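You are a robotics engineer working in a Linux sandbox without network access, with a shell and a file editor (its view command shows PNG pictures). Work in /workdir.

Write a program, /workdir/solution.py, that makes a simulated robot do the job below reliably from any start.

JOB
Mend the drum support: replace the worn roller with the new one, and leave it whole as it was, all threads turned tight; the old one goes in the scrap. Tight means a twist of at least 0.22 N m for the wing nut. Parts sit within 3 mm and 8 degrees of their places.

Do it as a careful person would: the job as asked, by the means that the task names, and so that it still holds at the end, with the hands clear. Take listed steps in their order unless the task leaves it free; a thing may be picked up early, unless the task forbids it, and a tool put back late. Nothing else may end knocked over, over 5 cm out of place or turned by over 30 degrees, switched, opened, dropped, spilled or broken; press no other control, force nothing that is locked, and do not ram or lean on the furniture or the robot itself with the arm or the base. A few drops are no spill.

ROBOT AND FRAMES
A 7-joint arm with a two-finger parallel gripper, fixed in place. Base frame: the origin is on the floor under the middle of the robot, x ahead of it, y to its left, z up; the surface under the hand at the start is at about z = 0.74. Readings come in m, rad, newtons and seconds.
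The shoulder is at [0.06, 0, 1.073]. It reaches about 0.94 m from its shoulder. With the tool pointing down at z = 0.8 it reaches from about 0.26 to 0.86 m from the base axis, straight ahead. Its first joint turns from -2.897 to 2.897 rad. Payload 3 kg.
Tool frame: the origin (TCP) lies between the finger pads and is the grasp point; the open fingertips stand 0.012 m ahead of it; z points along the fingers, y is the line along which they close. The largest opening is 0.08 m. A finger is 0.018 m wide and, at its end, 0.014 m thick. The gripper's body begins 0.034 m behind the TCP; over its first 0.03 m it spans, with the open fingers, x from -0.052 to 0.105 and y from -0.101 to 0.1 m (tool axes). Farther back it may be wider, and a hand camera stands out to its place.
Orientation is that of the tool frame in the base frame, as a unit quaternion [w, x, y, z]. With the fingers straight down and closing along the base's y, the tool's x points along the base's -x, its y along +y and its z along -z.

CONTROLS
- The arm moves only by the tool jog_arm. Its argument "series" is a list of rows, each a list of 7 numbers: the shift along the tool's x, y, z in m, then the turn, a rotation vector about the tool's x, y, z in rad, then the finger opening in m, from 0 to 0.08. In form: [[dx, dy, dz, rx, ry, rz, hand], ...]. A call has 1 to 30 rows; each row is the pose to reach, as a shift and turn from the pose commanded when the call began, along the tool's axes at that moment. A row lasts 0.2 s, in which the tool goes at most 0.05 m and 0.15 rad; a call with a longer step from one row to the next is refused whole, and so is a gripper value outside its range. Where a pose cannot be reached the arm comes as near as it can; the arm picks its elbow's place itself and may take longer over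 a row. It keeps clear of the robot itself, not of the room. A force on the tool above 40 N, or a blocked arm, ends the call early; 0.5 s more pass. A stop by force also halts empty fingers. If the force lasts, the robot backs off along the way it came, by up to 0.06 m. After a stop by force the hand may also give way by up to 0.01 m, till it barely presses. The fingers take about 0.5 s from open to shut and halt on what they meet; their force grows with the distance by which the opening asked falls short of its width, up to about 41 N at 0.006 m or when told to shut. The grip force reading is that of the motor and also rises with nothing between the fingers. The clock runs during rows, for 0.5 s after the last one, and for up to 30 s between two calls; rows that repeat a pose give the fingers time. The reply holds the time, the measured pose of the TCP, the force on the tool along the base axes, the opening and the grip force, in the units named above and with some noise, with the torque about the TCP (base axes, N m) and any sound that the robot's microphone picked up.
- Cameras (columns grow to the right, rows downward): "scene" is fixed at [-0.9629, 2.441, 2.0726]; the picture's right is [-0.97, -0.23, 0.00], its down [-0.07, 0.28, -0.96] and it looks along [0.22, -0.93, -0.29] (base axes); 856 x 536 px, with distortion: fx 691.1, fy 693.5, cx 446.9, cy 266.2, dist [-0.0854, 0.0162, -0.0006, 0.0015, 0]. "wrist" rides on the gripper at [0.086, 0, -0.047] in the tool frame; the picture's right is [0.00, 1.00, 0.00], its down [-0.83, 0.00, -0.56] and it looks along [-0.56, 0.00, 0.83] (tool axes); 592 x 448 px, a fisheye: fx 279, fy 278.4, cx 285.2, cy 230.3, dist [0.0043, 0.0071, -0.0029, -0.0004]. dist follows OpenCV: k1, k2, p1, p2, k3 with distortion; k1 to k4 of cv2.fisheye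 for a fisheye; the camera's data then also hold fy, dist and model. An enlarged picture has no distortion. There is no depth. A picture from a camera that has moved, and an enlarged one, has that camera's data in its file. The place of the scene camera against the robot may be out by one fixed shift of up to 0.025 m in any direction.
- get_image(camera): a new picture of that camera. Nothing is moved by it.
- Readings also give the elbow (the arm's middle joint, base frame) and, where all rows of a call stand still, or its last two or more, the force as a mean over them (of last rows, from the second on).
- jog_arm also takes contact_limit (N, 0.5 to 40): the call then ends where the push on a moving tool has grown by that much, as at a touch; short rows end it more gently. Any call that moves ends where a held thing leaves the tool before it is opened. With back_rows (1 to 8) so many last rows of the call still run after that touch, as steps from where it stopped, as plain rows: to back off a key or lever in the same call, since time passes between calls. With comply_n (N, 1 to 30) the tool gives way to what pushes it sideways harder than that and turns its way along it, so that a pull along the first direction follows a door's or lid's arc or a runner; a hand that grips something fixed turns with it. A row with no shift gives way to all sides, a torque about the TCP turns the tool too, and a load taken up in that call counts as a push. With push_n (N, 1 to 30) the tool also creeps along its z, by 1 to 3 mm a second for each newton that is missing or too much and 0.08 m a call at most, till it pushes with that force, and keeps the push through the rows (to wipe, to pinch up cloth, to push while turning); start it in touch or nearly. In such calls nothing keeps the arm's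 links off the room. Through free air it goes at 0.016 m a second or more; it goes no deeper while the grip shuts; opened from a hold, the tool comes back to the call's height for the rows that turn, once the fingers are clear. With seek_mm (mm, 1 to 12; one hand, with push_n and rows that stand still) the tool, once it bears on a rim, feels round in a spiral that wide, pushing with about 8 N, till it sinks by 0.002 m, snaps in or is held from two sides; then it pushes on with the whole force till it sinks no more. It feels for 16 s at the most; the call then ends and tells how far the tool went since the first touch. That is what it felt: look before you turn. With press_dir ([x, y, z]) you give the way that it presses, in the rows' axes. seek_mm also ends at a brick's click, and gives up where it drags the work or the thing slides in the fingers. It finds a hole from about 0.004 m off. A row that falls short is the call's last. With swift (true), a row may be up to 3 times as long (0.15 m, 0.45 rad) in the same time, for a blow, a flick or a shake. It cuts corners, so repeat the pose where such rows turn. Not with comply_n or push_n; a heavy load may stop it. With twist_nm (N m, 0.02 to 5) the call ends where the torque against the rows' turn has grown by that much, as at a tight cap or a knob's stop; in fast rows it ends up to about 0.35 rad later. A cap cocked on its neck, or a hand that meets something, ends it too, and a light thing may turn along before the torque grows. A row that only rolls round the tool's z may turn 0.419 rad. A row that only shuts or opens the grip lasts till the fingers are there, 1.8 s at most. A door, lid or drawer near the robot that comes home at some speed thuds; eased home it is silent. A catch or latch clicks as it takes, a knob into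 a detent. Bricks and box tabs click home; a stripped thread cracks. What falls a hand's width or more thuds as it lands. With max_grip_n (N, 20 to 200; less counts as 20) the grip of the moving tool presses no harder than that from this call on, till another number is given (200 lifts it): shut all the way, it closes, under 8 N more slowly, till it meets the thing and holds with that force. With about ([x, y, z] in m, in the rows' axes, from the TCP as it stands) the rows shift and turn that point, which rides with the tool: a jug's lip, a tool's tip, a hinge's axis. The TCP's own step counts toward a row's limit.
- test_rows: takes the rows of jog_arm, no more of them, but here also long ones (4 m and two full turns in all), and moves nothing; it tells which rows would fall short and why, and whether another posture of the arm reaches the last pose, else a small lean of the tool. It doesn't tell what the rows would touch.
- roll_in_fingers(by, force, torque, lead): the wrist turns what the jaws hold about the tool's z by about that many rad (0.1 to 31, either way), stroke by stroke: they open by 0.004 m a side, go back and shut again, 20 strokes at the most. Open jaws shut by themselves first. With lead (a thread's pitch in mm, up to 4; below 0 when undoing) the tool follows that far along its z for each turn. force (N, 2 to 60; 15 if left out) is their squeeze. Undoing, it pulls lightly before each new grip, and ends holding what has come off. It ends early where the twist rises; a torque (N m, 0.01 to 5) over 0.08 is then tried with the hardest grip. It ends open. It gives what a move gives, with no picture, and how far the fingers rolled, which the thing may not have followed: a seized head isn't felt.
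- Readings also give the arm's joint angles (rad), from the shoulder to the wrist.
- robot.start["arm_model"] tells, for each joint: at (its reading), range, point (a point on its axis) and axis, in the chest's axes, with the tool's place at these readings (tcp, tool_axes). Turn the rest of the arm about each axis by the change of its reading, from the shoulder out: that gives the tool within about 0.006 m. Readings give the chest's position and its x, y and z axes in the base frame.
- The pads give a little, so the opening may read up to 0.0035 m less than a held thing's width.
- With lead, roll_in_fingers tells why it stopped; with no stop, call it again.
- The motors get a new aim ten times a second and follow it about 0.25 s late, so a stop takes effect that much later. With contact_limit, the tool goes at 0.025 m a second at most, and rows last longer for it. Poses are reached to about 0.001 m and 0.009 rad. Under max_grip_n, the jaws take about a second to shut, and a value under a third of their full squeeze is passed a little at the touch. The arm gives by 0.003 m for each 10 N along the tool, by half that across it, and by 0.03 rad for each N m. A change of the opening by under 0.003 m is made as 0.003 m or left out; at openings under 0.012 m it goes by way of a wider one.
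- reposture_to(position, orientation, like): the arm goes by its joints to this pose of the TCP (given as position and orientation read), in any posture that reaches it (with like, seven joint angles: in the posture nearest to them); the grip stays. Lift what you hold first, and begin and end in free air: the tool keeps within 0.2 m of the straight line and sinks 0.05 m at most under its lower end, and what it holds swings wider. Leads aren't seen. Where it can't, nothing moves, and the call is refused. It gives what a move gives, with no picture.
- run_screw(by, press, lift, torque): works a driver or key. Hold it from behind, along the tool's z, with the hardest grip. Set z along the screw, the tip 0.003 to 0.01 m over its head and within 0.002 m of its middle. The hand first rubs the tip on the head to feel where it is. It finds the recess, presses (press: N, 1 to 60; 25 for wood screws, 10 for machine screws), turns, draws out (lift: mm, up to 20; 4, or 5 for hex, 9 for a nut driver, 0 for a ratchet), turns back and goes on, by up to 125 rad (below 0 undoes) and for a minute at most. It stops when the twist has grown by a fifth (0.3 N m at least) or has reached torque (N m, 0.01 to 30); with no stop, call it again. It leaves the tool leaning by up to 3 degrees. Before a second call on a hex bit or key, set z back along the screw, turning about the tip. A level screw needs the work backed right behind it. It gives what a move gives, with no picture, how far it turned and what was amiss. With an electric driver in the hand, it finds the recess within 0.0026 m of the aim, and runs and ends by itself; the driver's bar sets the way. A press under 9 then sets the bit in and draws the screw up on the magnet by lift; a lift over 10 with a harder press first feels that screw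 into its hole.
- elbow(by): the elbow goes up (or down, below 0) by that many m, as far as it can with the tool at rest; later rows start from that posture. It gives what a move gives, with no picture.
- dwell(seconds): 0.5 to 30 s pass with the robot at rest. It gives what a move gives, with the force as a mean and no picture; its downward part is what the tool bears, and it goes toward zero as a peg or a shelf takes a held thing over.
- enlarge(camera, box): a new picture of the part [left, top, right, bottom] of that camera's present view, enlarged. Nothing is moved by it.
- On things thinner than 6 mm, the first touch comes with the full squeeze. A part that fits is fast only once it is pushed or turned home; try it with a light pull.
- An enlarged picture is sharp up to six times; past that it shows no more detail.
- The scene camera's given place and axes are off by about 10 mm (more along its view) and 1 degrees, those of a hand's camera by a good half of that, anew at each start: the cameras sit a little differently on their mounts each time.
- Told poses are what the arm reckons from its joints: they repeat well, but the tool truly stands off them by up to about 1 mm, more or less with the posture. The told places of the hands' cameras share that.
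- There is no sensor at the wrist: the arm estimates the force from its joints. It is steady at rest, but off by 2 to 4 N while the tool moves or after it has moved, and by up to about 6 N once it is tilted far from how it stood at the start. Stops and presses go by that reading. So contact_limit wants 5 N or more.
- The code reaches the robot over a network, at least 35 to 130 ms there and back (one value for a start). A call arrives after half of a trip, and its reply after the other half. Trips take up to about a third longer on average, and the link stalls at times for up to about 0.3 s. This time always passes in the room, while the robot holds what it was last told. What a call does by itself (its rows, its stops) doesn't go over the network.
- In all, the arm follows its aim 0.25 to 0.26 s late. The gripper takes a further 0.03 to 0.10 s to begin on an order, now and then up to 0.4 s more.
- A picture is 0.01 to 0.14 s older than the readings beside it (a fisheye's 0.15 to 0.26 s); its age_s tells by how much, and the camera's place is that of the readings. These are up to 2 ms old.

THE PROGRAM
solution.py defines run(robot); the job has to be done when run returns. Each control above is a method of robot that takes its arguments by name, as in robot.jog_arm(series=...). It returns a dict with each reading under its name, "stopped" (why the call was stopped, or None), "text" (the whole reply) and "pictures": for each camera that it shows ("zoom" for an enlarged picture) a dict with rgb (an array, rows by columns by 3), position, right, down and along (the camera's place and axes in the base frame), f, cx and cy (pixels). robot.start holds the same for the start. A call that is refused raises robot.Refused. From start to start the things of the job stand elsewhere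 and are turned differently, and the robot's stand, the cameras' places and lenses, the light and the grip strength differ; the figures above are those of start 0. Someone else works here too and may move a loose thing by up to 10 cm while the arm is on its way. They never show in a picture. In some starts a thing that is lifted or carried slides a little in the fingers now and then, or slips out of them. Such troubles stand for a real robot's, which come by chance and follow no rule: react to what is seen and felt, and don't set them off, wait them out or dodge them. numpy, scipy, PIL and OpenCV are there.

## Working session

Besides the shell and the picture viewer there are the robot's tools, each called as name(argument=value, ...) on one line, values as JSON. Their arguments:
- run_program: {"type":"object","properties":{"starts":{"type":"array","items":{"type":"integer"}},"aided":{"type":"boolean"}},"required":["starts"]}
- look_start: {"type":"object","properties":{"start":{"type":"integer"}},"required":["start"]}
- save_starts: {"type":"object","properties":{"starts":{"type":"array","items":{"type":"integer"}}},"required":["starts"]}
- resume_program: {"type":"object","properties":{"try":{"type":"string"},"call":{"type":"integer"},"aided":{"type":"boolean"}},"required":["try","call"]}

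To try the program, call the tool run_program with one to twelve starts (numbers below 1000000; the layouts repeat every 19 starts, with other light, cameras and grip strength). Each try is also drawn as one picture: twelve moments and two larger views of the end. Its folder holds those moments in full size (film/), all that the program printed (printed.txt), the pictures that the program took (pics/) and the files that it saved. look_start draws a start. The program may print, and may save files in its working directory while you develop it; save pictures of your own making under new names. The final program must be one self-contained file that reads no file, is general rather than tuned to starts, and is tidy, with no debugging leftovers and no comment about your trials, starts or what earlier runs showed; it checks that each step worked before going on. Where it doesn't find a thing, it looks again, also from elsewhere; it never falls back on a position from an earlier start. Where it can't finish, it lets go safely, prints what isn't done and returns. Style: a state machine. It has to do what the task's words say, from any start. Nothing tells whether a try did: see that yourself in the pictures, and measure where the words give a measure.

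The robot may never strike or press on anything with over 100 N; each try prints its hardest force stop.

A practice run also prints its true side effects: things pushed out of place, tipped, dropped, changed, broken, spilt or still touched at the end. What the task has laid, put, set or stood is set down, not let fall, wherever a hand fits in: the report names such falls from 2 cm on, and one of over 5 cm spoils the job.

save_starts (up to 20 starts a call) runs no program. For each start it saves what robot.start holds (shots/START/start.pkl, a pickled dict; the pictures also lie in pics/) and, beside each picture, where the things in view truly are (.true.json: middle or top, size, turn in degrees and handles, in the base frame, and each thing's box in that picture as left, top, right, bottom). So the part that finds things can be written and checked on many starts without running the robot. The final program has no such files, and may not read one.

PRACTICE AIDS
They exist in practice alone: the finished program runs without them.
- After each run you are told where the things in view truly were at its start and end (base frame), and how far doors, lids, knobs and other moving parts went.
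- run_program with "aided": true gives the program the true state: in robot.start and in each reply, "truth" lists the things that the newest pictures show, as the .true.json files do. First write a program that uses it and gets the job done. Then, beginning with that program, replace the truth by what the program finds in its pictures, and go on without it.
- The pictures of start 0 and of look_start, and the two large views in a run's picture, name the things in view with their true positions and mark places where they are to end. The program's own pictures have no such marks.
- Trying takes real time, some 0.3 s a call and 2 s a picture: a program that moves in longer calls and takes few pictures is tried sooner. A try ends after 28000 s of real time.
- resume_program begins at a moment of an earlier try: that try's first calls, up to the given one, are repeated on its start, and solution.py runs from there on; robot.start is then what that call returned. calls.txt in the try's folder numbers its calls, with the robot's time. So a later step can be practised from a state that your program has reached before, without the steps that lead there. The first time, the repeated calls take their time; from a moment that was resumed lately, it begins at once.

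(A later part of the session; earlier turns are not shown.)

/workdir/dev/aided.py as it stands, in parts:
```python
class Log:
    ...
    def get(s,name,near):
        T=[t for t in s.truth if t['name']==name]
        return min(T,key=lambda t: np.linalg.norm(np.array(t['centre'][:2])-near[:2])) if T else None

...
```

run_program(starts=[2,3,4,5,7,8,9,13], aided=true)

```text
start 2: the program ran to its end; ended at 352 s after 255 calls; force stops 2, the hardest at 40 N; side effects: none; picture: runs/011_start2/film.png
truly, at the start (base frame, m): roller middle [0.61, 0.13, 0.764], turned -90.0 degrees; shaft brace middle [0.635, 0.13, 0.795], turned -90.0 degrees; roller middle [0.713, -0.167, 0.752], turned -21.0 degrees; shaft brace middle [0.635, -0.03, 0.795], turned -90.0 degrees; triangle clip middle [0.613, 0.13, 0.78], turned -90.0 degrees; wing nut middle [0.61, 0.13, 0.805], turned -90.0 degrees; triangle clip middle [0.613, -0.03, 0.78], turned -90.0 degrees; wing nut middle [0.61, -0.03, 0.805], turned -90.0 degrees; worn roller middle [0.61, -0.03, 0.764], turned -90.0 degrees; scrap top [0.61, 0.33, 0.744], turned -90.0 degrees; leaflet middle [0.842, 0.123, 0.873], turned -91.0 degrees
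truly, at the end (base frame, m): roller middle [0.61, 0.13, 0.764], turned -90.0 degrees; shaft brace middle [0.635, 0.13, 0.795], turned -90.0 degrees; roller middle [0.61, -0.03, 0.764], turned -80.0 degrees; shaft brace middle [0.634, -0.029, 0.795], turned -90.0 degrees; triangle clip middle [0.613, 0.13, 0.78], turned -90.0 degrees; wing nut middle [0.61, 0.13, 0.805], turned -90.0 degrees; triangle clip middle [0.613, -0.03, 0.78], turned -90.0 degrees; wing nut middle [0.61, -0.03, 0.805], turned -148.0 degrees; worn roller middle [0.61, 0.329, 0.756], turned -90.0 degrees; scrap top [0.61, 0.33, 0.744], turned -90.0 degrees; leaflet middle [0.842, 0.123, 0.873], turned -91.0 degrees; scrap tray middle [0.61, 0.33, 0.754], turned -90.0 degrees
nut strokes 12 grip 41.3
  ! 113 144.2 [0.609, 0.3297, 0.7689] stopped in row 5: the force on the tool passed its limit at 
touch roller 0.0003 touch triangle clip 0.0125 seek -0.0003 press True   ! 161 204.5 [0.4805, 0.0595, 0.7528] stopped in row 8: the force on the tool passed its limit at 
touch shaft brace -0.0007 touch wing nut 0.0009 
tight 12 -118.0 ([0.61, -0.03, 0.805], -132.0, 0) 0.46 -132.0; 0.66 -133.0; 0.83 -137.0; 0.78 -141.0; 0.72 -144.0; 0.79 -148.0;

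start 3: the program ran to its end; ended at 331 s after 254 calls; force stops 1, the hardest at 47 N; side effects: none; picture: runs/011_start3/film.png
truly, at the start (base frame, m): roller middle [0.41, 0.594, 0.764], turned -45.0 degrees; shaft brace middle [0.428, 0.612, 0.795], turned -45.0 degrees; roller middle [0.675, 0.437, 0.752], turned -168.0 degrees; shaft brace middle [0.541, 0.499, 0.795], turned -45.0 degrees; triangle clip middle [0.412, 0.596, 0.78], turned -45.0 degrees; wing nut middle [0.41, 0.594, 0.805], turned -45.0 degrees; triangle clip middle [0.525, 0.483, 0.78], turned -45.0 degrees; wing nut middle [0.523, 0.481, 0.805], turned -45.0 degrees; worn roller middle [0.523, 0.481, 0.764], turned -45.0 degrees; scrap top [0.269, 0.735, 0.744], turned -45.0 degrees
truly, at the end (base frame, m): roller middle [0.41, 0.594, 0.764], turned -45.0 degrees; shaft brace middle [0.428, 0.612, 0.795], turned -45.0 degrees; roller middle [0.523, 0.481, 0.764], turned 132.0 degrees; shaft brace middle [0.54, 0.498, 0.795], turned -45.0 degrees; triangle clip middle [0.412, 0.596, 0.78], turned -45.0 degrees; wing nut middle [0.41, 0.594, 0.805], turned -45.0 degrees; triangle clip middle [0.525, 0.483, 0.78], turned -45.0 degrees; wing nut middle [0.523, 0.481, 0.805], turned -110.0 degrees; worn roller middle [0.269, 0.736, 0.756], turned -45.0 degrees; scrap top [0.269, 0.736, 0.744], turned -45.0 degrees; leaflet middle [0.614, 0.78, 0.873], turned -54.0 degrees; scrap tray middle [0.269, 0.736, 0.754], turned -45.0 degrees
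nut strokes 12 grip 38.4
touch roller -0.0002 touch triangle clip 0.0001 press True   ! 161 194.6 [0.3672, 0.4552, 0.7519] stopped in row 1: the force on the tool passed its limit at 
touch shaft brace -0.0018 touch wing nut -0.0006 
tight 12 -74.0 ([0.523, 0.481, 0.805], -95.0, 0) 0.24 -95.0; 0.57 -96.0; 0.69 -99.0; 0.64 -103.0; 0.77 -107.0; 0.87 -110.0;

start 4: the program ran to its end; ended at 346 s after 260 calls; force stops 1, the hardest at 44 N; side effects: none; picture: runs/011_start4/film.png
truly, at the start (base frame, m): roller middle [0.61, 0.03, 0.764], turned -90.0 degrees; shaft brace middle [0.635, 0.03, 0.795], turned -90.0 degrees; roller middle [0.73, -0.11, 0.752], turned -65.0 degrees; shaft brace middle [0.635, -0.13, 0.795], turned -90.0 degrees; triangle clip middle [0.613, 0.03, 0.78], turned -90.0 degrees; wing nut middle [0.61, 0.03, 0.805], turned -90.0 degrees; triangle clip middle [0.613, -0.13, 0.78], turned -90.0 degrees; wing nut middle [0.61, -0.13, 0.805], turned -90.0 degrees; worn roller middle [0.61, -0.13, 0.764], turned -90.0 degrees; scrap top [0.61, 0.23, 0.744], turned -90.0 degrees
truly, at the end (base frame, m): roller middle [0.61, 0.03, 0.764], turned -90.0 degrees; shaft brace middle [0.635, 0.03, 0.795], turned -90.0 degrees; roller middle [0.61, -0.13, 0.764], turned -124.0 degrees; shaft brace middle [0.636, -0.13, 0.795], turned -90.0 degrees; triangle clip middle [0.613, 0.03, 0.78], turned -90.0 degrees; wing nut middle [0.61, 0.03, 0.805], turned -90.0 degrees; triangle clip middle [0.613, -0.13, 0.78], turned -90.0 degrees; wing nut middle [0.61, -0.13, 0.805], turned -147.0 degrees; worn roller middle [0.611, 0.231, 0.756], turned -90.0 degrees; scrap top [0.61, 0.23, 0.744], turned -90.0 degrees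; leaflet middle [0.94, -0.019, 0.873], turned -80.0 degrees; scrap tray middle [0.61, 0.23, 0.754], turned -90.0 degrees
nut strokes 12 grip 36.0
   moved at hover {'name': 'roller', 'centre': [0.747, -0.126, 0.752], 'size': [0.058, 0.058, 0.024], 'yaw': -65.0, 'tilt': 0, 'foot_top_z': [0.74, 0.764]}
touch roller 0.0351 seek -0.0008 touch triangle clip 0.0119 seek 0.0003 press True   ! 167 207.8 [0.4811, -0.0415, 0.7533] stopped in row 1: the force on the tool passed its limit at 
touch shaft brace 0.0011 touch wing nut 0.0002 
tight 12 -120.0 ([0.61, -0.13, 0.805], -129.0, 0) 0.34 -130.0; 0.52 -133.0; 0.47 -136.0; 0.61 -140.0; 0.47 -144.0; 0.61 -147.0;

start 5: the program ran to its end; ended at 226 s after 188 calls; force stops 1, the hardest at 50 N; side effects: none; picture: runs/011_start5/film.png
truly, at the start (base frame, m): roller middle [0.61, 0.03, 0.764], turned -90.0 degrees; shaft brace middle [0.635, 0.03, 0.795], turned -90.0 degrees; roller middle [0.539, -0.312, 0.752], turned -163.0 degrees; shaft brace middle [0.635, -0.13, 0.795], turned -90.0 degrees; triangle clip middle [0.613, 0.03, 0.78], turned -90.0 degrees; wing nut middle [0.61, 0.03, 0.805], turned -90.0 degrees; triangle clip middle [0.613, -0.13, 0.78], turned -90.0 degrees; wing nut middle [0.61, -0.13, 0.805], turned -90.0 degrees; worn roller middle [0.61, -0.13, 0.764], turned -90.0 degrees; scrap top [0.61, 0.23, 0.744], turned -90.0 degrees
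truly, at the end (base frame, m): roller middle [0.61, 0.03, 0.764], turned -90.0 degrees; shaft brace middle [0.635, 0.03, 0.795], turned -90.0 degrees; roller middle [0.61, -0.13, 0.764], turned -163.0 degrees; shaft brace middle [0.635, -0.13, 0.795], turned -90.0 degrees; triangle clip middle [0.613, 0.03, 0.78], turned -90.0 degrees; wing nut middle [0.61, 0.03, 0.805], turned -90.0 degrees; triangle clip middle [0.613, -0.13, 0.78], turned -90.0 degrees; wing nut middle [0.61, -0.13, 0.811], turned -123.0 degrees; worn roller middle [0.611, 0.23, 0.756], turned -90.0 degrees; scrap top [0.61, 0.23, 0.744], turned -90.0 degrees; leaflet middle [0.822, 0.004, 0.873], turned -94.0 degrees; scrap tray middle [0.61, 0.23, 0.754], turned -90.0 degrees
nut strokes 12 grip 36.3
touch roller 0.0 touch triangle clip -0.0003 press True   ! 160 198.5 [0.48, -0.0399, 0.7528] stopped in row 7: the force on the tool passed its limit at 
touch shaft brace -0.0011    moved at hover {'name': 'wing nut', 'centre': [0.534, -0.186, 0.752], 'size': [0.036, 0.014, 0.024], 'yaw': -107.0, 'tilt': 0, 'foot_top_z': [0.74, 0.764]}
LOST wing nut
[([0.61, 0.03, 0.805], -90.0, 0), ([0.61, -0.13, 0.811], -123.0, 0)] S [ 0.61 -0.13  0.  ]

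start 7: the program ran to its end; ended at 347 s after 256 calls; force stops 1, the hardest at 40 N; side effects: none; picture: runs/011_start7/film.png
truly, at the start (base frame, m): roller middle [0.66, 0.13, 0.764], turned -90.0 degrees; shaft brace middle [0.685, 0.13, 0.795], turned -90.0 degrees; roller middle [0.74, -0.193, 0.752], turned -155.0 degrees; shaft brace middle [0.685, -0.03, 0.795], turned -90.0 degrees; triangle clip middle [0.663, 0.13, 0.78], turned -90.0 degrees; wing nut middle [0.66, 0.13, 0.805], turned -90.0 degrees; triangle clip middle [0.663, -0.03, 0.78], turned -90.0 degrees; wing nut middle [0.66, -0.03, 0.805], turned -90.0 degrees; worn roller middle [0.66, -0.03, 0.764], turned -90.0 degrees; scrap top [0.66, 0.33, 0.744], turned -90.0 degrees
truly, at the end (base frame, m): roller middle [0.66, 0.13, 0.764], turned -90.0 degrees; shaft brace middle [0.685, 0.13, 0.795], turned -90.0 degrees; roller middle [0.66, -0.03, 0.764], turned 145.0 degrees; shaft brace middle [0.686, -0.03, 0.795], turned -90.0 degrees; triangle clip middle [0.663, 0.13, 0.78], turned -90.0 degrees; wing nut middle [0.66, 0.13, 0.805], turned -90.0 degrees; triangle clip middle [0.663, -0.03, 0.78], turned -89.0 degrees; wing nut middle [0.66, -0.03, 0.805], turned -150.0 degrees; worn roller middle [0.662, 0.329, 0.756], turned -90.0 degrees; scrap top [0.66, 0.33, 0.744], turned -90.0 degrees; leaflet middle [0.93, 0.007, 0.873], turned -86.0 degrees; scrap tray middle [0.66, 0.33, 0.754], turned -90.0 degrees
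nut strokes 12 grip 30.2
touch roller 0.0361 seek 0.0003 touch triangle clip 0.012 seek 0.0004 press True   ! 162 201.2 [0.5297, 0.0602, 0.7529] stopped in row 7: the force on the tool passed its limit at 
touch shaft brace -0.0004 touch wing nut 0.0007 
tight 12 -120.0 ([0.66, -0.03, 0.805], -133.0, 0) 0.55 -133.0; 0.59 -136.0; 0.48 -139.0; 0.5 -143.0; 0.64 -147.0; 0.71 -150.0;

start 8: the program ran to its end; ended at 384 s after 256 calls; force stops 1, the hardest at 40 N; side effects: none; picture: runs/011_start8/film.png
truly, at the start (base frame, m): roller middle [0.516, 0.559, 0.764], turned -45.0 degrees; shaft brace middle [0.534, 0.576, 0.795], turned -45.0 degrees; roller middle [0.539, 0.311, 0.752], turned 24.0 degrees; shaft brace middle [0.647, 0.463, 0.795], turned -45.0 degrees; triangle clip middle [0.518, 0.561, 0.78], turned -45.0 degrees; wing nut middle [0.516, 0.559, 0.805], turned -45.0 degrees; triangle clip middle [0.631, 0.447, 0.78], turned -45.0 degrees; wing nut middle [0.629, 0.446, 0.805], turned -45.0 degrees; worn roller middle [0.629, 0.446, 0.764], turned -45.0 degrees; scrap top [0.375, 0.7, 0.744], turned -45.0 degrees
truly, at the end (base frame, m): roller middle [0.516, 0.559, 0.764], turned -45.0 degrees; shaft brace middle [0.534, 0.576, 0.795], turned -45.0 degrees; roller middle [0.629, 0.446, 0.764], turned 24.0 degrees; shaft brace middle [0.647, 0.464, 0.795], turned -45.0 degrees; triangle clip middle [0.518, 0.561, 0.78], turned -45.0 degrees; wing nut middle [0.516, 0.559, 0.805], turned -45.0 degrees; triangle clip middle [0.631, 0.447, 0.78], turned -45.0 degrees; wing nut middle [0.629, 0.446, 0.805], turned -102.0 degrees; worn roller middle [0.374, 0.701, 0.756], turned -45.0 degrees; scrap top [0.375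, 0.7, 0.744], turned -45.0 degrees; leaflet middle [0.774, 0.723, 0.873], turned -49.0 degrees; scrap tray middle [0.375, 0.7, 0.754], turned -45.0 degrees
nut strokes 12 grip 32.0
   slid 74 wing nut [-0.1  0.1 -0. ] tilt 0 z 0.7619
touch roller 0.036 seek -0.0001 touch triangle clip 0.0112 seek 0.0 press True   ! 163 227.6 [0.4097, 0.4819, 0.7519] stopped in row 1: the force on the tool passed its limit at 
touch shaft brace -0.0013 touch wing nut -0.0005 
tight 12 -75.0 ([0.629, 0.446, 0.805], -86.0, 0) 0.38 -86.0; 0.5 -89.0; 0.68 -92.0; 0.51 -95.0; 0.69 -98.0; 0.76 -102.0;

start 9: the program ran to its end; ended at 345 s after 259 calls; force stops 1, the hardest at 40 N; side effects: none; picture: runs/011_start9/film.png
truly, at the start (base frame, m): roller middle [0.481, 0.523, 0.764], turned -45.0 degrees; shaft brace middle [0.498, 0.541, 0.795], turned -45.0 degrees; roller middle [0.651, 0.249, 0.752], turned 122.0 degrees; shaft brace middle [0.612, 0.428, 0.795], turned -45.0 degrees; triangle clip middle [0.483, 0.525, 0.78], turned -45.0 degrees; wing nut middle [0.481, 0.523, 0.805], turned -45.0 degrees; triangle clip middle [0.596, 0.412, 0.78], turned -45.0 degrees; wing nut middle [0.594, 0.41, 0.805], turned -45.0 degrees; worn roller middle [0.594, 0.41, 0.764], turned -45.0 degrees; scrap top [0.339, 0.665, 0.744], turned -45.0 degrees
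truly, at the end (base frame, m): roller middle [0.481, 0.523, 0.764], turned -45.0 degrees; shaft brace middle [0.498, 0.541, 0.795], turned -45.0 degrees; roller middle [0.594, 0.41, 0.764], turned 123.0 degrees; shaft brace middle [0.612, 0.427, 0.795], turned -45.0 degrees; triangle clip middle [0.483, 0.525, 0.78], turned -45.0 degrees; wing nut middle [0.481, 0.523, 0.805], turned -45.0 degrees; triangle clip middle [0.596, 0.412, 0.78], turned -45.0 degrees; wing nut middle [0.594, 0.41, 0.805], turned -106.0 degrees; worn roller middle [0.339, 0.665, 0.756], turned -45.0 degrees; scrap top [0.339, 0.665, 0.744], turned -45.0 degrees; leaflet middle [0.745, 0.646, 0.873], turned -45.0 degrees; scrap tray middle [0.339, 0.665, 0.754], turned -45.0 degrees
nut strokes 12 grip 38.1
   slid 95 triangle clip [0.9 0.1 2.6] tilt 0 z 0.8299
   moved at hover {'name': 'roller', 'centre': [0.6, 0.22, 0.752], 'size': [0.058, 0.058, 0.024], 'yaw': 122.0, 'tilt': 0, 'foot_top_z': [0.74, 0.764]}
touch roller -0.0002 touch triangle clip 0.0117 seek 0.0006 press True   ! 165 200.2 [0.4384, 0.3816, 0.7528] stopped in row 7: the force on the tool passed its limit at 
touch shaft brace -0.0008 touch wing nut -0.0005 
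tight 12 -74.0 ([0.594, 0.41, 0.805], -89.0, 0) 0.31 -89.0; 0.44 -92.0; 0.24 -96.0; 0.46 -99.0; 0.73 -103.0; 0.57 -106.0;

start 13: the program ran to its end; ended at 352 s after 256 calls; force stops 1, the hardest at 40 N; side effects: none; picture: runs/011_start13/film.png
truly, at the start (base frame, m): roller middle [0.516, 0.629, 0.764], turned -45.0 degrees; shaft brace middle [0.534, 0.647, 0.795], turned -45.0 degrees; roller middle [0.721, 0.396, 0.752], turned 51.0 degrees; shaft brace middle [0.647, 0.534, 0.795], turned -45.0 degrees; triangle clip middle [0.518, 0.631, 0.78], turned -45.0 degrees; wing nut middle [0.516, 0.629, 0.805], turned -45.0 degrees; triangle clip middle [0.631, 0.518, 0.78], turned -45.0 degrees; wing nut middle [0.629, 0.516, 0.805], turned -45.0 degrees; worn roller middle [0.629, 0.516, 0.764], turned -45.0 degrees; scrap top [0.375, 0.771, 0.744], turned -45.0 degrees
truly, at the end (base frame, m): roller middle [0.516, 0.629, 0.764], turned -45.0 degrees; shaft brace middle [0.534, 0.647, 0.795], turned -45.0 degrees; roller middle [0.629, 0.516, 0.764], turned 51.0 degrees; shaft brace middle [0.648, 0.534, 0.795], turned -45.0 degrees; triangle clip middle [0.518, 0.631, 0.78], turned -45.0 degrees; wing nut middle [0.516, 0.629, 0.805], turned -45.0 degrees; triangle clip middle [0.631, 0.518, 0.78], turned -45.0 degrees; wing nut middle [0.629, 0.516, 0.805], turned -100.0 degrees; worn roller middle [0.406, 0.733, 0.771], turned -46.0 degrees; scrap top [0.375, 0.771, 0.744], turned -45.0 degrees; leaflet middle [0.72, 0.809, 0.873], turned -33.0 degrees; scrap tray middle [0.375, 0.771, 0.754], turned -45.0 degrees
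nut strokes 12 grip 38.4
   slid 74 wing nut [-0.3  0.   0.3] tilt 0 z 0.7616
REACH [0.396 0.749 0.87 ]
REACH [0.375 0.771 0.844]
REACH [0.375 0.771 0.779]
REACH [0.375 0.771 0.761]
REACH [0.375 0.771 0.87 ]
touch roller -0.0004 touch triangle clip 0.0029 seek 0.0 press True   ! 162 205.2 [0.476, 0.4881, 0.7521] stopped in row 1: the force on the tool passed its limit at 
touch shaft brace 0.0141 seek -0.0019 touch wing nut -0.0005 
tight 12 -73.0 ([0.629, 0.516, 0.805], -82.0, 0) 0.57 -82.0; 0.51 -85.0; 0.62 -89.0; 0.78 -92.0; 0.9 -96.0; 0.9 -99.0;
```

```bash
cd /workdir
cat > dev/geom.py <<'EOF'
import math

import cv2
import numpy as np
from scipy.spatial import ConvexHull
from scipy.spatial.transform import Rotation

MM = 0.001
UP = np.array([0.0, 0.0, 1.0])


# ---------------------------------------------------------------- poses

def pose(position=(0, 0, 0), turn=(0, 0, 0)):
    """A 4 x 4 pose from a position and a rotation vector."""
    T = np.eye(4)
    T[:3, :3] = cv2.Rodrigues(np.asarray(turn, float))[0]
    T[:3, 3] = position
    return T


def flat(position, yaw):
    return pose(position, (0, 0, yaw))


def inv(T):
    return np.linalg.inv(T)


def apply(T, points):
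    return np.asarray(points) @ T[:3, :3].T + T[:3, 3]


def shifted(T, shift):
    return pose(shift) @ T


def rotvec(T):
    return Rotation.from_matrix(T[:3, :3]).as_rotvec()


def yaw_of(T):
    return math.atan2(T[1, 0], T[0, 0])


def wrap(angle, period=2 * math.pi):
    return (angle + period / 2) % period - period / 2


def unit(v):
    return v / np.maximum(np.linalg.norm(v, axis=-1, keepdims=True), 1e-12)


# ---------------------------------------------------------------- shapes

def box(x0, x1, y0, y1, z0, z1):
    return [(x, y, z) for x in (x0, x1) for y in (y0, y1) for z in (z0, z1)]


def prism(outline, z0, z1):
    return [(x, y, z) for x, y in outline for z in (z0, z1)]


def lathe(profile, x=0.0, y=0.0, sides=24):
    angles = np.arange(sides) * 2 * math.pi / sides
    return [(x + r * math.cos(a), y + r * math.sin(a), z) for r, z in profile for a in angles]


class Shape:
    """Convex solids, and rings (x, y, z, radius, facing) on their faces, all given in mm.

    Kept are the solids' planes and points along all edges, with the faces that meet there.
    """

    def __init__(self, solids, rings=(), spacing=1.0):
        self.corners = np.vstack(solids) * MM
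        self.planes = []
        edges = []
        for points in solids:
            hull = ConvexHull(np.array(points) * MM)
            self.planes.append(np.unique(hull.equations.round(7), axis=0))
            normals = hull.equations[:, :3]
            for i, neighbours in enumerate(hull.neighbors):
                for k, j in enumerate(neighbours):
                    if j > i and normals[i] @ normals[j] < 0.9999:
                        a, b = hull.points[np.delete(hull.simplices[i], k)]
                        edges.append((a, b, normals[i], normals[j], normals[i] @ normals[j] > 0.95))
        for x, y, z, radius, facing in rings:
            loop = np.array(lathe([(radius, z)], x, y, 32)) * MM
            edges += [(a, b, facing * UP, facing * UP, False) for a, b in zip(loop, np.roll(loop, 1, 0))]
        rows = []
        for a, b, face1, face2, smooth in edges:
            length = np.linalg.norm(b - a)
            n = max(1, round(length / (spacing * MM) + 0.01))
            rows += [(*(a + (b - a) * (k + 0.5) / n), *(b - a) / length, *face1, *face2, smooth) for k in range(n)]
        rows = np.array(rows)
        self.points, self.tangents, self.face1, self.face2 = np.split(rows[:, :12], 4, axis=1)
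        self.smooth = rows[:, 12] > 0

    def hides(self, points, eye):
        """Which of the points lie behind this shape, seen from the eye (all in its own frame)."""
        hidden = np.zeros(len(points), bool)
        for planes in self.planes:
            start = points @ planes[:, :3].T + planes[:, 3] + 0.15 * MM
            slope = (eye - points) @ planes[:, :3].T
            crossing = -start / np.where(abs(slope) < 1e-12, 1e-12, slope)
            enter = np.where(slope < 0, crossing, 0).max(1)
            leave = np.where(slope >= 0, crossing, 1).min(1)
            hidden |= enter < leave
        return hidden

    def outline(self, eye):
        """Indices of the edge points that show from the eye."""
        sight = eye - self.points
        front1, front2 = (self.face1 * sight).sum(1) > 0, (self.face2 * sight).sum(1) > 0
        shown = np.flatnonzero(np.where(self.smooth, front1 != front2, front1 | front2))
        return shown[~self.hides(self.points[shown], eye)]

    def distance(self, points):
        """About how far the points lie outside the shape; below zero inside."""
        return np.min([(points @ p[:, :3].T + p[:, 3]).max(1) for p in self.planes], axis=0)
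EOF
cat > dev/view.py <<'EOF'
# ---------------------------------------------------------------- pictures

class View:
    """A picture of the hand camera, with the camera's told pose and the hand that took it."""

    def __init__(self, picture, mount, gap):
        self.rgb = picture["rgb"]
        self.told = np.eye(4)
        self.told[:3] = np.column_stack([picture[k] for k in ("right", "down", "along", "position")])
        self.tool = self.told @ inv(mount)
        self.gap = gap
        self.focal = np.array([picture["f"], picture.get("fy", picture["f"])])
        self.centre = np.array([picture["cx"], picture["cy"]])
        self.dist = picture["dist"] if picture.get("model") == "fisheye" else None
        self.smooth = cv2.GaussianBlur(np.sqrt(self.rgb.astype(np.float32) + 8), (0, 0), 0.9)
        steps = np.linalg.norm(np.diff(self.smooth[::4], axis=1), axis=2)
        self.grain = max(0.012, float(np.percentile(steps[steps > 0], 40)))

    def project(self, points, error):
        """Pixels of points in the base frame; error is the camera's true pose in its told one."""
        p = apply(inv(self.told @ error), np.atleast_2d(points))
        if self.dist is None:
            return p[:, :2] / np.maximum(p[:, 2:], 1e-4) * self.focal + self.centre
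        radius = np.hypot(p[:, 0], p[:, 1]) + 1e-12
        angle = np.arctan2(radius, p[:, 2])
        bent = angle * (1 + sum(k * angle ** (2 * i + 2) for i, k in enumerate(self.dist)))
        return p[:, :2] * (bent / radius)[:, None] * self.focal + self.centre

    def inside(self, pixels, margin=2):
        height, width = self.rgb.shape[:2]
        return ((pixels >= margin) & (pixels < np.array([width, height]) - 1 - margin)).all(-1)


def sample(image, pixels):
    pixels = np.float32(pixels)
    return cv2.remap(image, pixels[..., 0], pixels[..., 1], cv2.INTER_LINEAR, borderMode=cv2.BORDER_REPLICATE)


def visible(shape, T, eye, others):
    """Indices of the edge points of a shape at T that none of the other (shape, pose) pairs hides."""
    shown = shape.outline(apply(inv(T), eye))
    for other, where in others:
        if other is not shape or not np.allclose(where, T):
            back = inv(where)
            shown = shown[~other.hides(apply(back @ T, shape.points[shown]), apply(back, eye))]
    return shown


def find_edges(view, pixels, normals, reach):
    """Offsets (px) and strengths of the picture's edges across each model edge, the best three."""
    steps = np.arange(-math.ceil(reach) - 2, math.ceil(reach) + 2.5, 0.5)
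    lines = pixels[:, None] + normals[:, None] * steps[None, :, None]
    side = normals[:, None, ::-1] * [1.5, -1.5]
    profile = sum(sample(view.smooth, lines + k * side) for k in (-1, 0, 1)) / 3
    across = np.linalg.norm(profile[:, 2:] - profile[:, :-2], axis=2)
    along = np.linalg.norm(sample(view.smooth, lines + side) - sample(view.smooth, lines - side), axis=2)[:, 1:-1] / 3
    left, middle, right = across[:, :-2], across[:, 1:-1], across[:, 2:]
    peak = (middle > left) & (middle >= right) & (middle > 2.2 * along[:, 1:-1]) & (middle > 2.5 * view.grain)
    offsets = steps[2:-2] + 0.25 * (left - right) / np.minimum(left - 2 * middle + right, -1e-6) * peak
    strength = np.where(peak, middle / (middle + 6 * view.grain), 0)
    best = np.argsort(-strength * np.exp(-0.5 * (offsets / reach) ** 2), axis=1)[:, :3]
    return np.take_along_axis(offsets, best, 1), np.take_along_axis(strength, best, 1)


def fit(views, layout, prior, reaches=(2.5, 1.5, 0.8, 0.5)):
    """Fits parameters so that the edges of shapes fall on those of the pictures.

    layout(x, view) gives the camera's error, the (shape, pose) pairs to fit and the pairs that only
    hide them. prior is the spread expected of each parameter and reaches (mm) the search widths of
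    the rounds. Returns the parameters and, for each fitted pair, the share of its edges found.
    """
    x = np.zeros(len(prior))
    prior = np.asarray(prior, float)
    for reach in reaches:
        matches = []
        for view in views:
            error, targets, blockers = layout(x, view)
            eye = (view.told @ error)[:3, 3]
            for slot, (shape, T) in enumerate(targets):
                shown = visible(shape, T, eye, targets + blockers)
                points = apply(T, shape.points[shown])
                pixels = view.project(points, error)
                ahead = view.project(points + shape.tangents[shown] @ T[:3, :3].T * 0.1 * MM, error) - pixels
                scale = view.focal[0] * MM / np.linalg.norm(apply(T, shape.corners.mean(0)) - eye)
                keep = view.inside(pixels, 4) & (np.linalg.norm(ahead, axis=1) > 0.03 * scale)
                if keep.sum() > 5:
                    normals = unit(ahead[keep])[:, ::-1] * [1, -1]
                    offsets, strength = find_edges(view, pixels[keep], normals, max(2.0, reach * scale))
                    found = (pixels[keep] * normals).sum(1)[:, None] + offsets
                    matches.append((view, slot, shape.points[shown[keep]], normals, found, strength, scale))
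        if not matches:
            return x, np.zeros(len(targets))

        def across(x):
            placed = {id(view): layout(x, view) for view in views}
            return np.concatenate([
                (view.project(apply(placed[id(view)][1][slot][1], points), placed[id(view)][0]) * normals).sum(1)
                for view, slot, points, normals, *_ in matches])

        found, strength = (np.vstack([m[k] for m in matches]) for k in (4, 5))
        scale, slots = (np.concatenate([np.full(len(m[2]), m[k]) for m in matches]) for k in (6, 1))
        start, at = x.copy(), across(x)
        slope = np.column_stack([(across(x + 1e-3 * step) - at) * 1e3 for step in np.diag(prior)]) / scale[:, None]
        for width in np.linspace(0.7, 0.35, 6) * reach:
            miss = (found - at[:, None]) / scale[:, None] - (slope @ ((x - start) / prior))[:, None]
            pull = strength * np.exp(-0.5 * (miss / np.maximum(width, 0.6 / scale[:, None])) ** 2)
            pull = pull / np.maximum(pull.sum(1, keepdims=True), 1)
            weight, stiffness = pull.sum(1), 4 * width ** 2
            normal = slope.T @ (slope * weight[:, None]) + stiffness * np.eye(len(x))
            x = x + prior * np.linalg.solve(normal, slope.T @ (pull * miss).sum(1) - stiffness * x / prior)
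    hit = ((abs(miss) < np.maximum(0.35, 1.0 / scale[:, None])) & (strength > 0)).any(1)
    return x, np.array([hit[slots == k].mean() if (slots == k).any() else 0.0 for k in range(len(targets))])
EOF
cat > dev/dims.py <<'EOF'
exec(open('/workdir/dev/geom.py').read()); exec(open('/workdir/dev/view.py').read())
import pickle,glob,json
D0=dict(br0=7,br1=5.85,bh=15,hole=3.15,wt=1.7,w0z=5,w1x=15.5,w1z=11,w2z=17,w3x=12,w4x=4.6,
        web=3,fl=2,bl=39,bw=13,bhole=3.6,fl_end=37.5,
        ca=13,cb=19,chole=6.6, R=29,rc=3,rz=3,rin=21,hub=11.5,bore=7,
        pin=59,pinc=1,stud=67,studc=0.8,plate=3)
def hexa(a,b):
    pts=[]
    for k in range(3):
        t=k*2*math.pi/3; h=(b*0.5-a)/-0.8660254 if False else (a-b*0.5)/0.8660254
        for s in(-1,1): pts.append((b*math.cos(t)-s*h*math.sin(t),b*math.sin(t)+s*h*math.cos(t)))
    return pts
def shapes(D):
    g=type('o',(),D)
    wing=[(g.w4x,g.w0z),(g.w1x,g.w1z),(18,g.w2z),(18,24),(g.w3x,24),(g.w4x,g.bh)]
    nut=Shape([lathe([(g.br0,0),(g.br1,g.bh)])]+[[(x,s*y,z) for y,z in wing for x in(-g.wt,g.wt)] for s in(1,-1)],[(0,0,g.bh,g.hole,1),(0,0,0,g.hole,-1)])
    brace=Shape([box(-g.bl,g.bl,-g.bw+.4,g.bw-.4,0,g.web),box(-g.fl_end,g.fl_end,g.bw-g.fl,g.bw,0,10),box(-g.fl_end,g.fl_end,-g.bw,g.fl-g.bw,0,10)],[(x,0,z,g.bhole,f) for x in(-25,25) for z,f in((0,-1),(g.web,1))])
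    clip=Shape([prism(hexa(g.ca,g.cb),0,8)],[(0,0,8,g.chole,1),(0,0,0,g.chole,-1)])
    roller=Shape([lathe([(g.R-g.rc,0),(g.R,g.rz),(g.R,24-g.rz),(g.R-g.rc,24)],sides=48)],[(0,0,z,r,f) for r in(g.rin,g.hub,g.bore) for z,f in((0,-1),(24,1))])
    posts=Shape([lathe([(6,g.plate),(6,50)],50),lathe([(3,50),(3,g.pin-g.pinc),(3-g.pinc,g.pin)],50),lathe([(6,12),(6,49),(5,50)]),lathe([(3,50),(3,g.stud-g.studc),(3-g.studc,g.stud)])])
    return dict(nut=nut,brace=brace,clip=clip,roller=roller,posts=posts)
a=math.atan2(.5639,.8258)
MOUNT=np.array([[0,-math.cos(a),-math.sin(a),.0865],[1,0,0,0],[0,-math.sin(a),math.cos(a),-.047],[0,0,0,1]])
def load(f,gap=0.08):
    P=pickle.load(open(f,'rb')); v=View(P,MOUNT,gap); v.truth=P.get('truth'); v.tcp=P['tcp']; v.R=P['R']; return v
def station(v):
    w=[t for t in v.truth if t['name']=='worn roller'][0]
    return flat([*w['centre'][:2],.74],math.radians(w['yaw']+90))
def stack(SH,S):
    return [(SH['nut'],S@pose((0,0,.053))),(SH['brace'],S@pose((.025,0,.05))),(SH['clip'],S@pose((0,0,.036))),(SH['roller'],S@pose((0,0,.012))),(SH['posts'],S)]
def draw(v,err,targets,blockers=(),zoom=1):
    im=cv2.resize(v.rgb[...,::-1],None,fx=zoom,fy=zoom,interpolation=cv2.INTER_CUBIC); eye=(v.told@err)[:3,3]
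    for sh,T in targets:
        i=visible(sh,T,eye,list(targets)+list(blockers))
        for p in v.project(apply(T,sh.points[i]),err):
            if abs(p).max()<5000: cv2.circle(im,(int(((p[0]+.5)*zoom-.5)*16),int(((p[1]+.5)*zoom-.5)*16)),14,(0,255,255),-1,cv2.LINE_AA,4)
    return im
EOF
cat > dev/t1.py <<'EOF'
exec(open('/workdir/dev/dims.py').read())
import time
SH=shapes(D0)
for run in sorted(glob.glob('runs/011_*')):
    V=[load(f) for f in sorted(glob.glob(run+'/*_cal?.pkl'))]; S0=station(V[0])
    def layout(x,view):
        return pose(x[:3],x[3:6]),stack(SH,shifted(S0,x[6:9])@pose(turn=(0,0,x[9]))),[]
    t=time.time(); x,q=fit(V,layout,[.005]*3+[.01]*3+[.001]*3+[.01],(10,8,6,4,2.5,1.5,.8,.5))
    print(run[5:],(x[:3]*1000).round(1),np.degrees(x[3:6]).round(2),(x[6:9]*1000).round(2),np.degrees(x[9]).round(2),q.round(2),round(time.time()-t,1),[round(v.grain,3) for v in V[:2]])
    if run.endswith('start2'):
        ims=[cv2.resize(draw(v,*layout(x,v)[:2]),(592,592)) for v in V]
        cv2.imwrite('pics/m.png',np.vstack([np.hstack(ims[:3]),np.hstack(ims[3:])]))
EOF
python3 dev/t1.py
```

```text
011_start13 [3.7 3.6 7.5] [ 0.75  0.1  -0.02] [-0.17  1.28  0.11] 0.05 [0.58 0.64 0.33 0.45 0.46] 0.9 [0.028, 0.033]
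011_start2 [-7.1  1.   0.8] [-0.18  0.59  0.33] [ 1.05  0.05 -0.09] 0.01 [0.49 0.68 0.41 0.33 0.44] 0.9 [0.033, 0.039]
011_start3 [0.7 7.1 0.5] [ 0.96 -0.12 -0.14] [ 0.21 -0.02  0.11] 0.58 [0.43 0.62 0.44 0.3  0.36] 0.9 [0.027, 0.032]
011_start4 [-7.2 -1.5  2.4] [0.24 0.02 0.45] [ 0.68 -0.29  0.12] -0.12 [0.49 0.63 0.3  0.29 0.5 ] 0.9 [0.044, 0.05]
011_start5 [ 2.7 -2.6 -2.4] [ 0.02  0.25 -0.27] [-0.1   0.12 -0.  ] 0.11 [0.47 0.68 0.45 0.25 0.54] 0.9 [0.039, 0.045]
011_start7 [-3.6  3.   0.7] [0.88 0.27 0.81] [1.1  1.04 0.1 ] -0.34 [0.53 0.63 0.42 0.34 0.45] 1.0 [0.038, 0.044]
011_start8 [ 4.2 -5.1  1.2] [ 0.03 -0.17  0.02] [ 0.36 -0.77 -1.05] -0.12 [0.53 0.72 0.43 0.35 0.43] 1.0 [0.057, 0.062]
011_start9 [ 2.8  7.7 -4.5] [ 0.24  0.93 -0.26] [-0.76 -0.26 -0.26] 0.59 [0.29 0.39 0.38 0.2  0.17] 1.0 [0.03, 0.035]
```

View /workdir/pics/m.png

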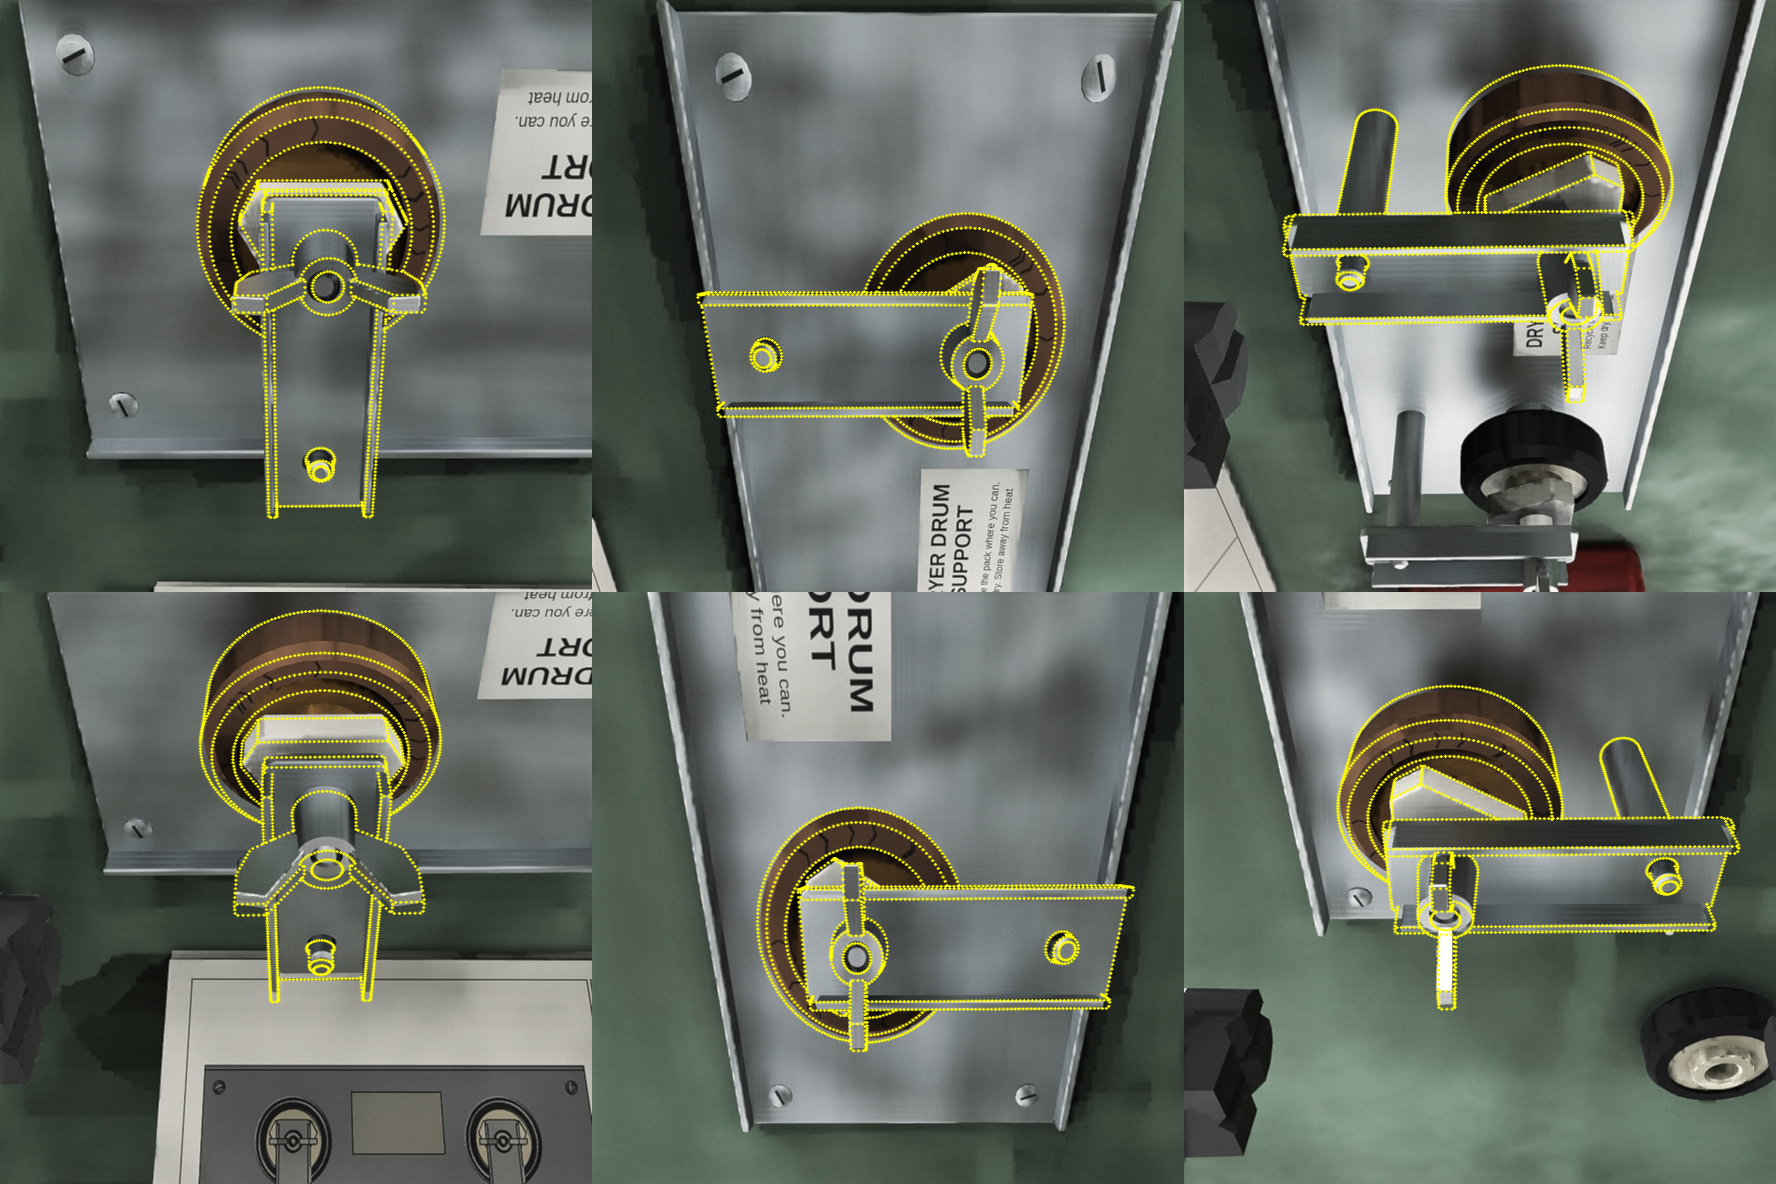

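```bash
cd /workdir; cat > dev/t2.py <<'EOF'
exec(open('/workdir/dev/dims.py').read())
from scipy.spatial import cKDTree
NAMES={'wing nut':('nut',.012),'shaft brace':('brace',.005),'triangle clip':('clip',.004),'roller':('roller',.012)}
def truepose(t):
    k,h=NAMES[t['name']]; T=flat([*t['centre'][:2],t['centre'][2]-h],math.radians(t['yaw']+90))
    if k=='clip': T=T@pose((-.003,0,0))
    return k,T
SH=shapes(D0); data=[]; ERR={}
for run in sorted(glob.glob('runs/011_*')):
    V=[load(f) for f in sorted(glob.glob(run+'/*_cal?.pkl'))]; S0=station(V[0])
    lay=lambda x,view:(pose(x[:3],x[3:6]),stack(SH,shifted(S0,x[6:9])@pose(turn=(0,0,x[9]))),[])
    x,q=fit(V,lay,[.005]*3+[.01]*3+[.001]*3+[.01],(10,8,6,4,2.5,1.5,.8,.5)); err=pose(x[:3],x[3:6]); ERR[run]=err
    keys=['nut','brace','clip','roller','posts']
    for v in V: data.append([v,err,[(k,T) for k,(s,T) in zip(keys,stack(SH,S0))],S0@pose((0,0,.05)),True])
    for f in sorted(glob.glob(run+'/*_fine.pkl')+glob.glob(run+'/*_hover.pkl')):
        v=load(f); T=[t for t in v.truth if t['name'] in NAMES and t['centre'][2]<.755]
        T=[t for t in T if np.linalg.norm(v.project(t['centre'],err)[0]-296)<90]
        if T: k,P=truepose(T[0]); data.append([v,err,[(k,P)],P,False])
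    for f in glob.glob(run+'/*_clip_on.pkl'):
        data.append([load(f),err,[(k,T) for k,(s,T) in zip(keys,stack(SH,S0))][2:],S0@pose((0,0,.05)),True])
pickle.dump(ERR,open('dev/err.pkl','wb'))
D=dict(D0); free=[k for k in D if k not in('bl',)]
for it in range(4):
    SH=shapes(D); dP={}
    for k in free:
        S2=shapes({**D,k:D[k]+0.004})
        dP[k]={n:(lambda d:d*(np.linalg.norm(d,axis=1,keepdims=True)<3e-5)/0.004)(S2[n].points[cKDTree(S2[n].points).query(SH[n].points)[1]]-SH[n].points) for n in SH}
    H=np.eye(len(free))*5; g=np.zeros(len(free)); Q=[]
    for d in data:
        v,err,items,C,worn=d
        mv=lambda x:C@pose(x[:3],x[3:6])@inv(C)
        lay=lambda x,view:(err,[(SH[k],mv(x)@T) for k,T in items],[])
        x,q=fit([v],lay,[.002]*3+[.01]*3,(2.5,1.5,.8,.5) if it==0 else (.8,.5)); d[2]=items=[(k,mv(x)@T) for k,T in items]; Q.append(q.mean())
        tg=[(SH[k],T) for k,T in items]; eye=(v.told@err)[:3,3]; J=[];r=[];w=[]
        for k,T in items:
            if worn and k=='roller': continue
            i=visible(SH[k],T,eye,tg); P=apply(T,SH[k].points[i]); px=v.project(P,err)
            ok=v.inside(px,5); i,P,px=i[ok],P[ok],px[ok]
            if len(i)<5: continue
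            n=unit(v.project(P+SH[k].tangents[i]@T[:3,:3].T*1e-4,err)-px)[:,::-1]*[1,-1]; sc=v.focal[0]*MM/np.linalg.norm(P.mean(0)-eye)
            wd=[.7,.5,.35,.25][it]
            o,s=find_edges(v,px,n,2*wd*sc); o=o/sc; pull=s*np.exp(-.5*(o/wd)**2); b=pull.argmax(1); o=o[np.arange(len(b)),b]; pull=pull.max(1)
            cols=[((v.project(P+dP[f][k][i]@T[:3,:3].T*.01,err)-px)*n).sum(1)/sc/.01 for f in free]
            for e in np.diag([1e-3]*3+[.01]*3): cols.append(((v.project(apply(mv(e*.01),P),err)-px)*n).sum(1)/sc/.01)
            J.append(np.array(cols).T); r.append(o); w.append(pull)
        if not J: continue
        J=np.vstack(J); r=np.concatenate(r); w=np.concatenate(w); A=J.T@(J*w[:,None]); b=J.T@(w*r); m=len(free)
        K=A[:m,m:]@np.linalg.inv(A[m:,m:]+np.eye(6)*2); H+=A[:m,:m]-K@A[m:,:m]; g+=b[:m]-K@b[m:]
    st=np.linalg.solve(H,g)*1.3
    for k,s in zip(free,st): D[k]=round(float(D[k]+s),2)
    print(it,len(data),np.mean(Q).round(3),D,flush=True)
json.dump(D,open('dev/D.json','w'))
SH=shapes(D); ims=[]
for k in('nut','brace','clip','roller'):
    dd=[d for d in data if len(d[2])==1 and d[2][0][0]==k][:2]
    for v,err,items,C,_ in dd[1:]:
        im=draw(v,err,[(SH[k],items[0][1])],zoom=2); px=v.project(apply(items[0][1],SH[k].corners),err)*2; c=(px.min(0)+px.max(0))/2; h=(px.max(0)-px.min(0)).max()/2+20
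        ims.append(cv2.resize(cv2.getRectSubPix(im,(int(2*h),int(2*h)),tuple(c)),(620,620)))
cv2.imwrite('pics/m.png',np.vstack([np.hstack(ims[:2]),np.hstack(ims[2:])]))
EOF
python3 dev/t2.py
```

```text
0 118 0.655 {'br0': 7.01, 'br1': 6.0, 'bh': 14.44, 'hole': 3.3, 'wt': 1.63, 'w0z': 6.07, 'w1x': 15.51, 'w1z': 11.11, 'w2z': 16.39, 'w3x': 11.97, 'w4x': 4.49, 'web': 2.97, 'fl': 1.9, 'bl': 39, 'bw': 12.98, 'bhole': 3.64, 'fl_end': 37.35, 'ca': 13.12, 'cb': 18.7, 'chole': 6.37, 'R': 29.0, 'rc': 2.97, 'rz': 3.16, 'rin': 20.89, 'hub': 11.68, 'bore': 6.82, 'pin': 58.35, 'pinc': 1.12, 'stud': 66.87, 'studc': 0.63, 'plate': 3.55}
1 118 0.707 {'br0': 7.03, 'br1': 6.05, 'bh': 13.95, 'hole': 3.32, 'wt': 1.63, 'w0z': 6.69, 'w1x': 15.46, 'w1z': 11.11, 'w2z': 15.93, 'w3x': 11.95, 'w4x': 4.52, 'web': 3.05, 'fl': 1.92, 'bl': 39, 'bw': 13.0, 'bhole': 3.64, 'fl_end': 37.24, 'ca': 13.2, 'cb': 18.63, 'chole': 6.32, 'R': 28.98, 'rc': 2.99, 'rz': 3.08, 'rin': 20.88, 'hub': 11.86, 'bore': 6.75, 'pin': 58.39, 'pinc': 1.21, 'stud': 66.85, 'studc': 0.64, 'plate': 3.57}
2 118 0.711 {'br0': 7.05, 'br1': 6.1, 'bh': 13.53, 'hole': 3.33, 'wt': 1.65, 'w0z': 6.95, 'w1x': 15.41, 'w1z': 11.12, 'w2z': 15.67, 'w3x': 11.91, 'w4x': 4.52, 'web': 3.03, 'fl': 1.94, 'bl': 39, 'bw': 13.02, 'bhole': 3.64, 'fl_end': 37.11, 'ca': 13.24, 'cb': 18.61, 'chole': 6.29, 'R': 28.96, 'rc': 2.99, 'rz': 3.04, 'rin': 20.88, 'hub': 12.01, 'bore': 6.73, 'pin': 58.4, 'pinc': 1.22, 'stud': 66.94, 'studc': 0.85, 'plate': 3.6}
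3 118 0.726 {'br0': 7.06, 'br1': 6.11, 'bh': 13.25, 'hole': 3.33, 'wt': 1.66, 'w0z': 7.05, 'w1x': 15.38, 'w1z': 11.1, 'w2z': 15.51, 'w3x': 11.91, 'w4x': 4.51, 'web': 3.02, 'fl': 1.96, 'bl': 39, 'bw': 13.03, 'bhole': 3.63, 'fl_end': 36.99, 'ca': 13.26, 'cb': 18.61, 'chole': 6.28, 'R': 28.95, 'rc': 2.99, 'rz': 3.02, 'rin': 20.89, 'hub': 12.08, 'bore': 6.7, 'pin': 58.41, 'pinc': 1.21, 'stud': 66.9, 'studc': 0.93, 'plate': 3.63}
```

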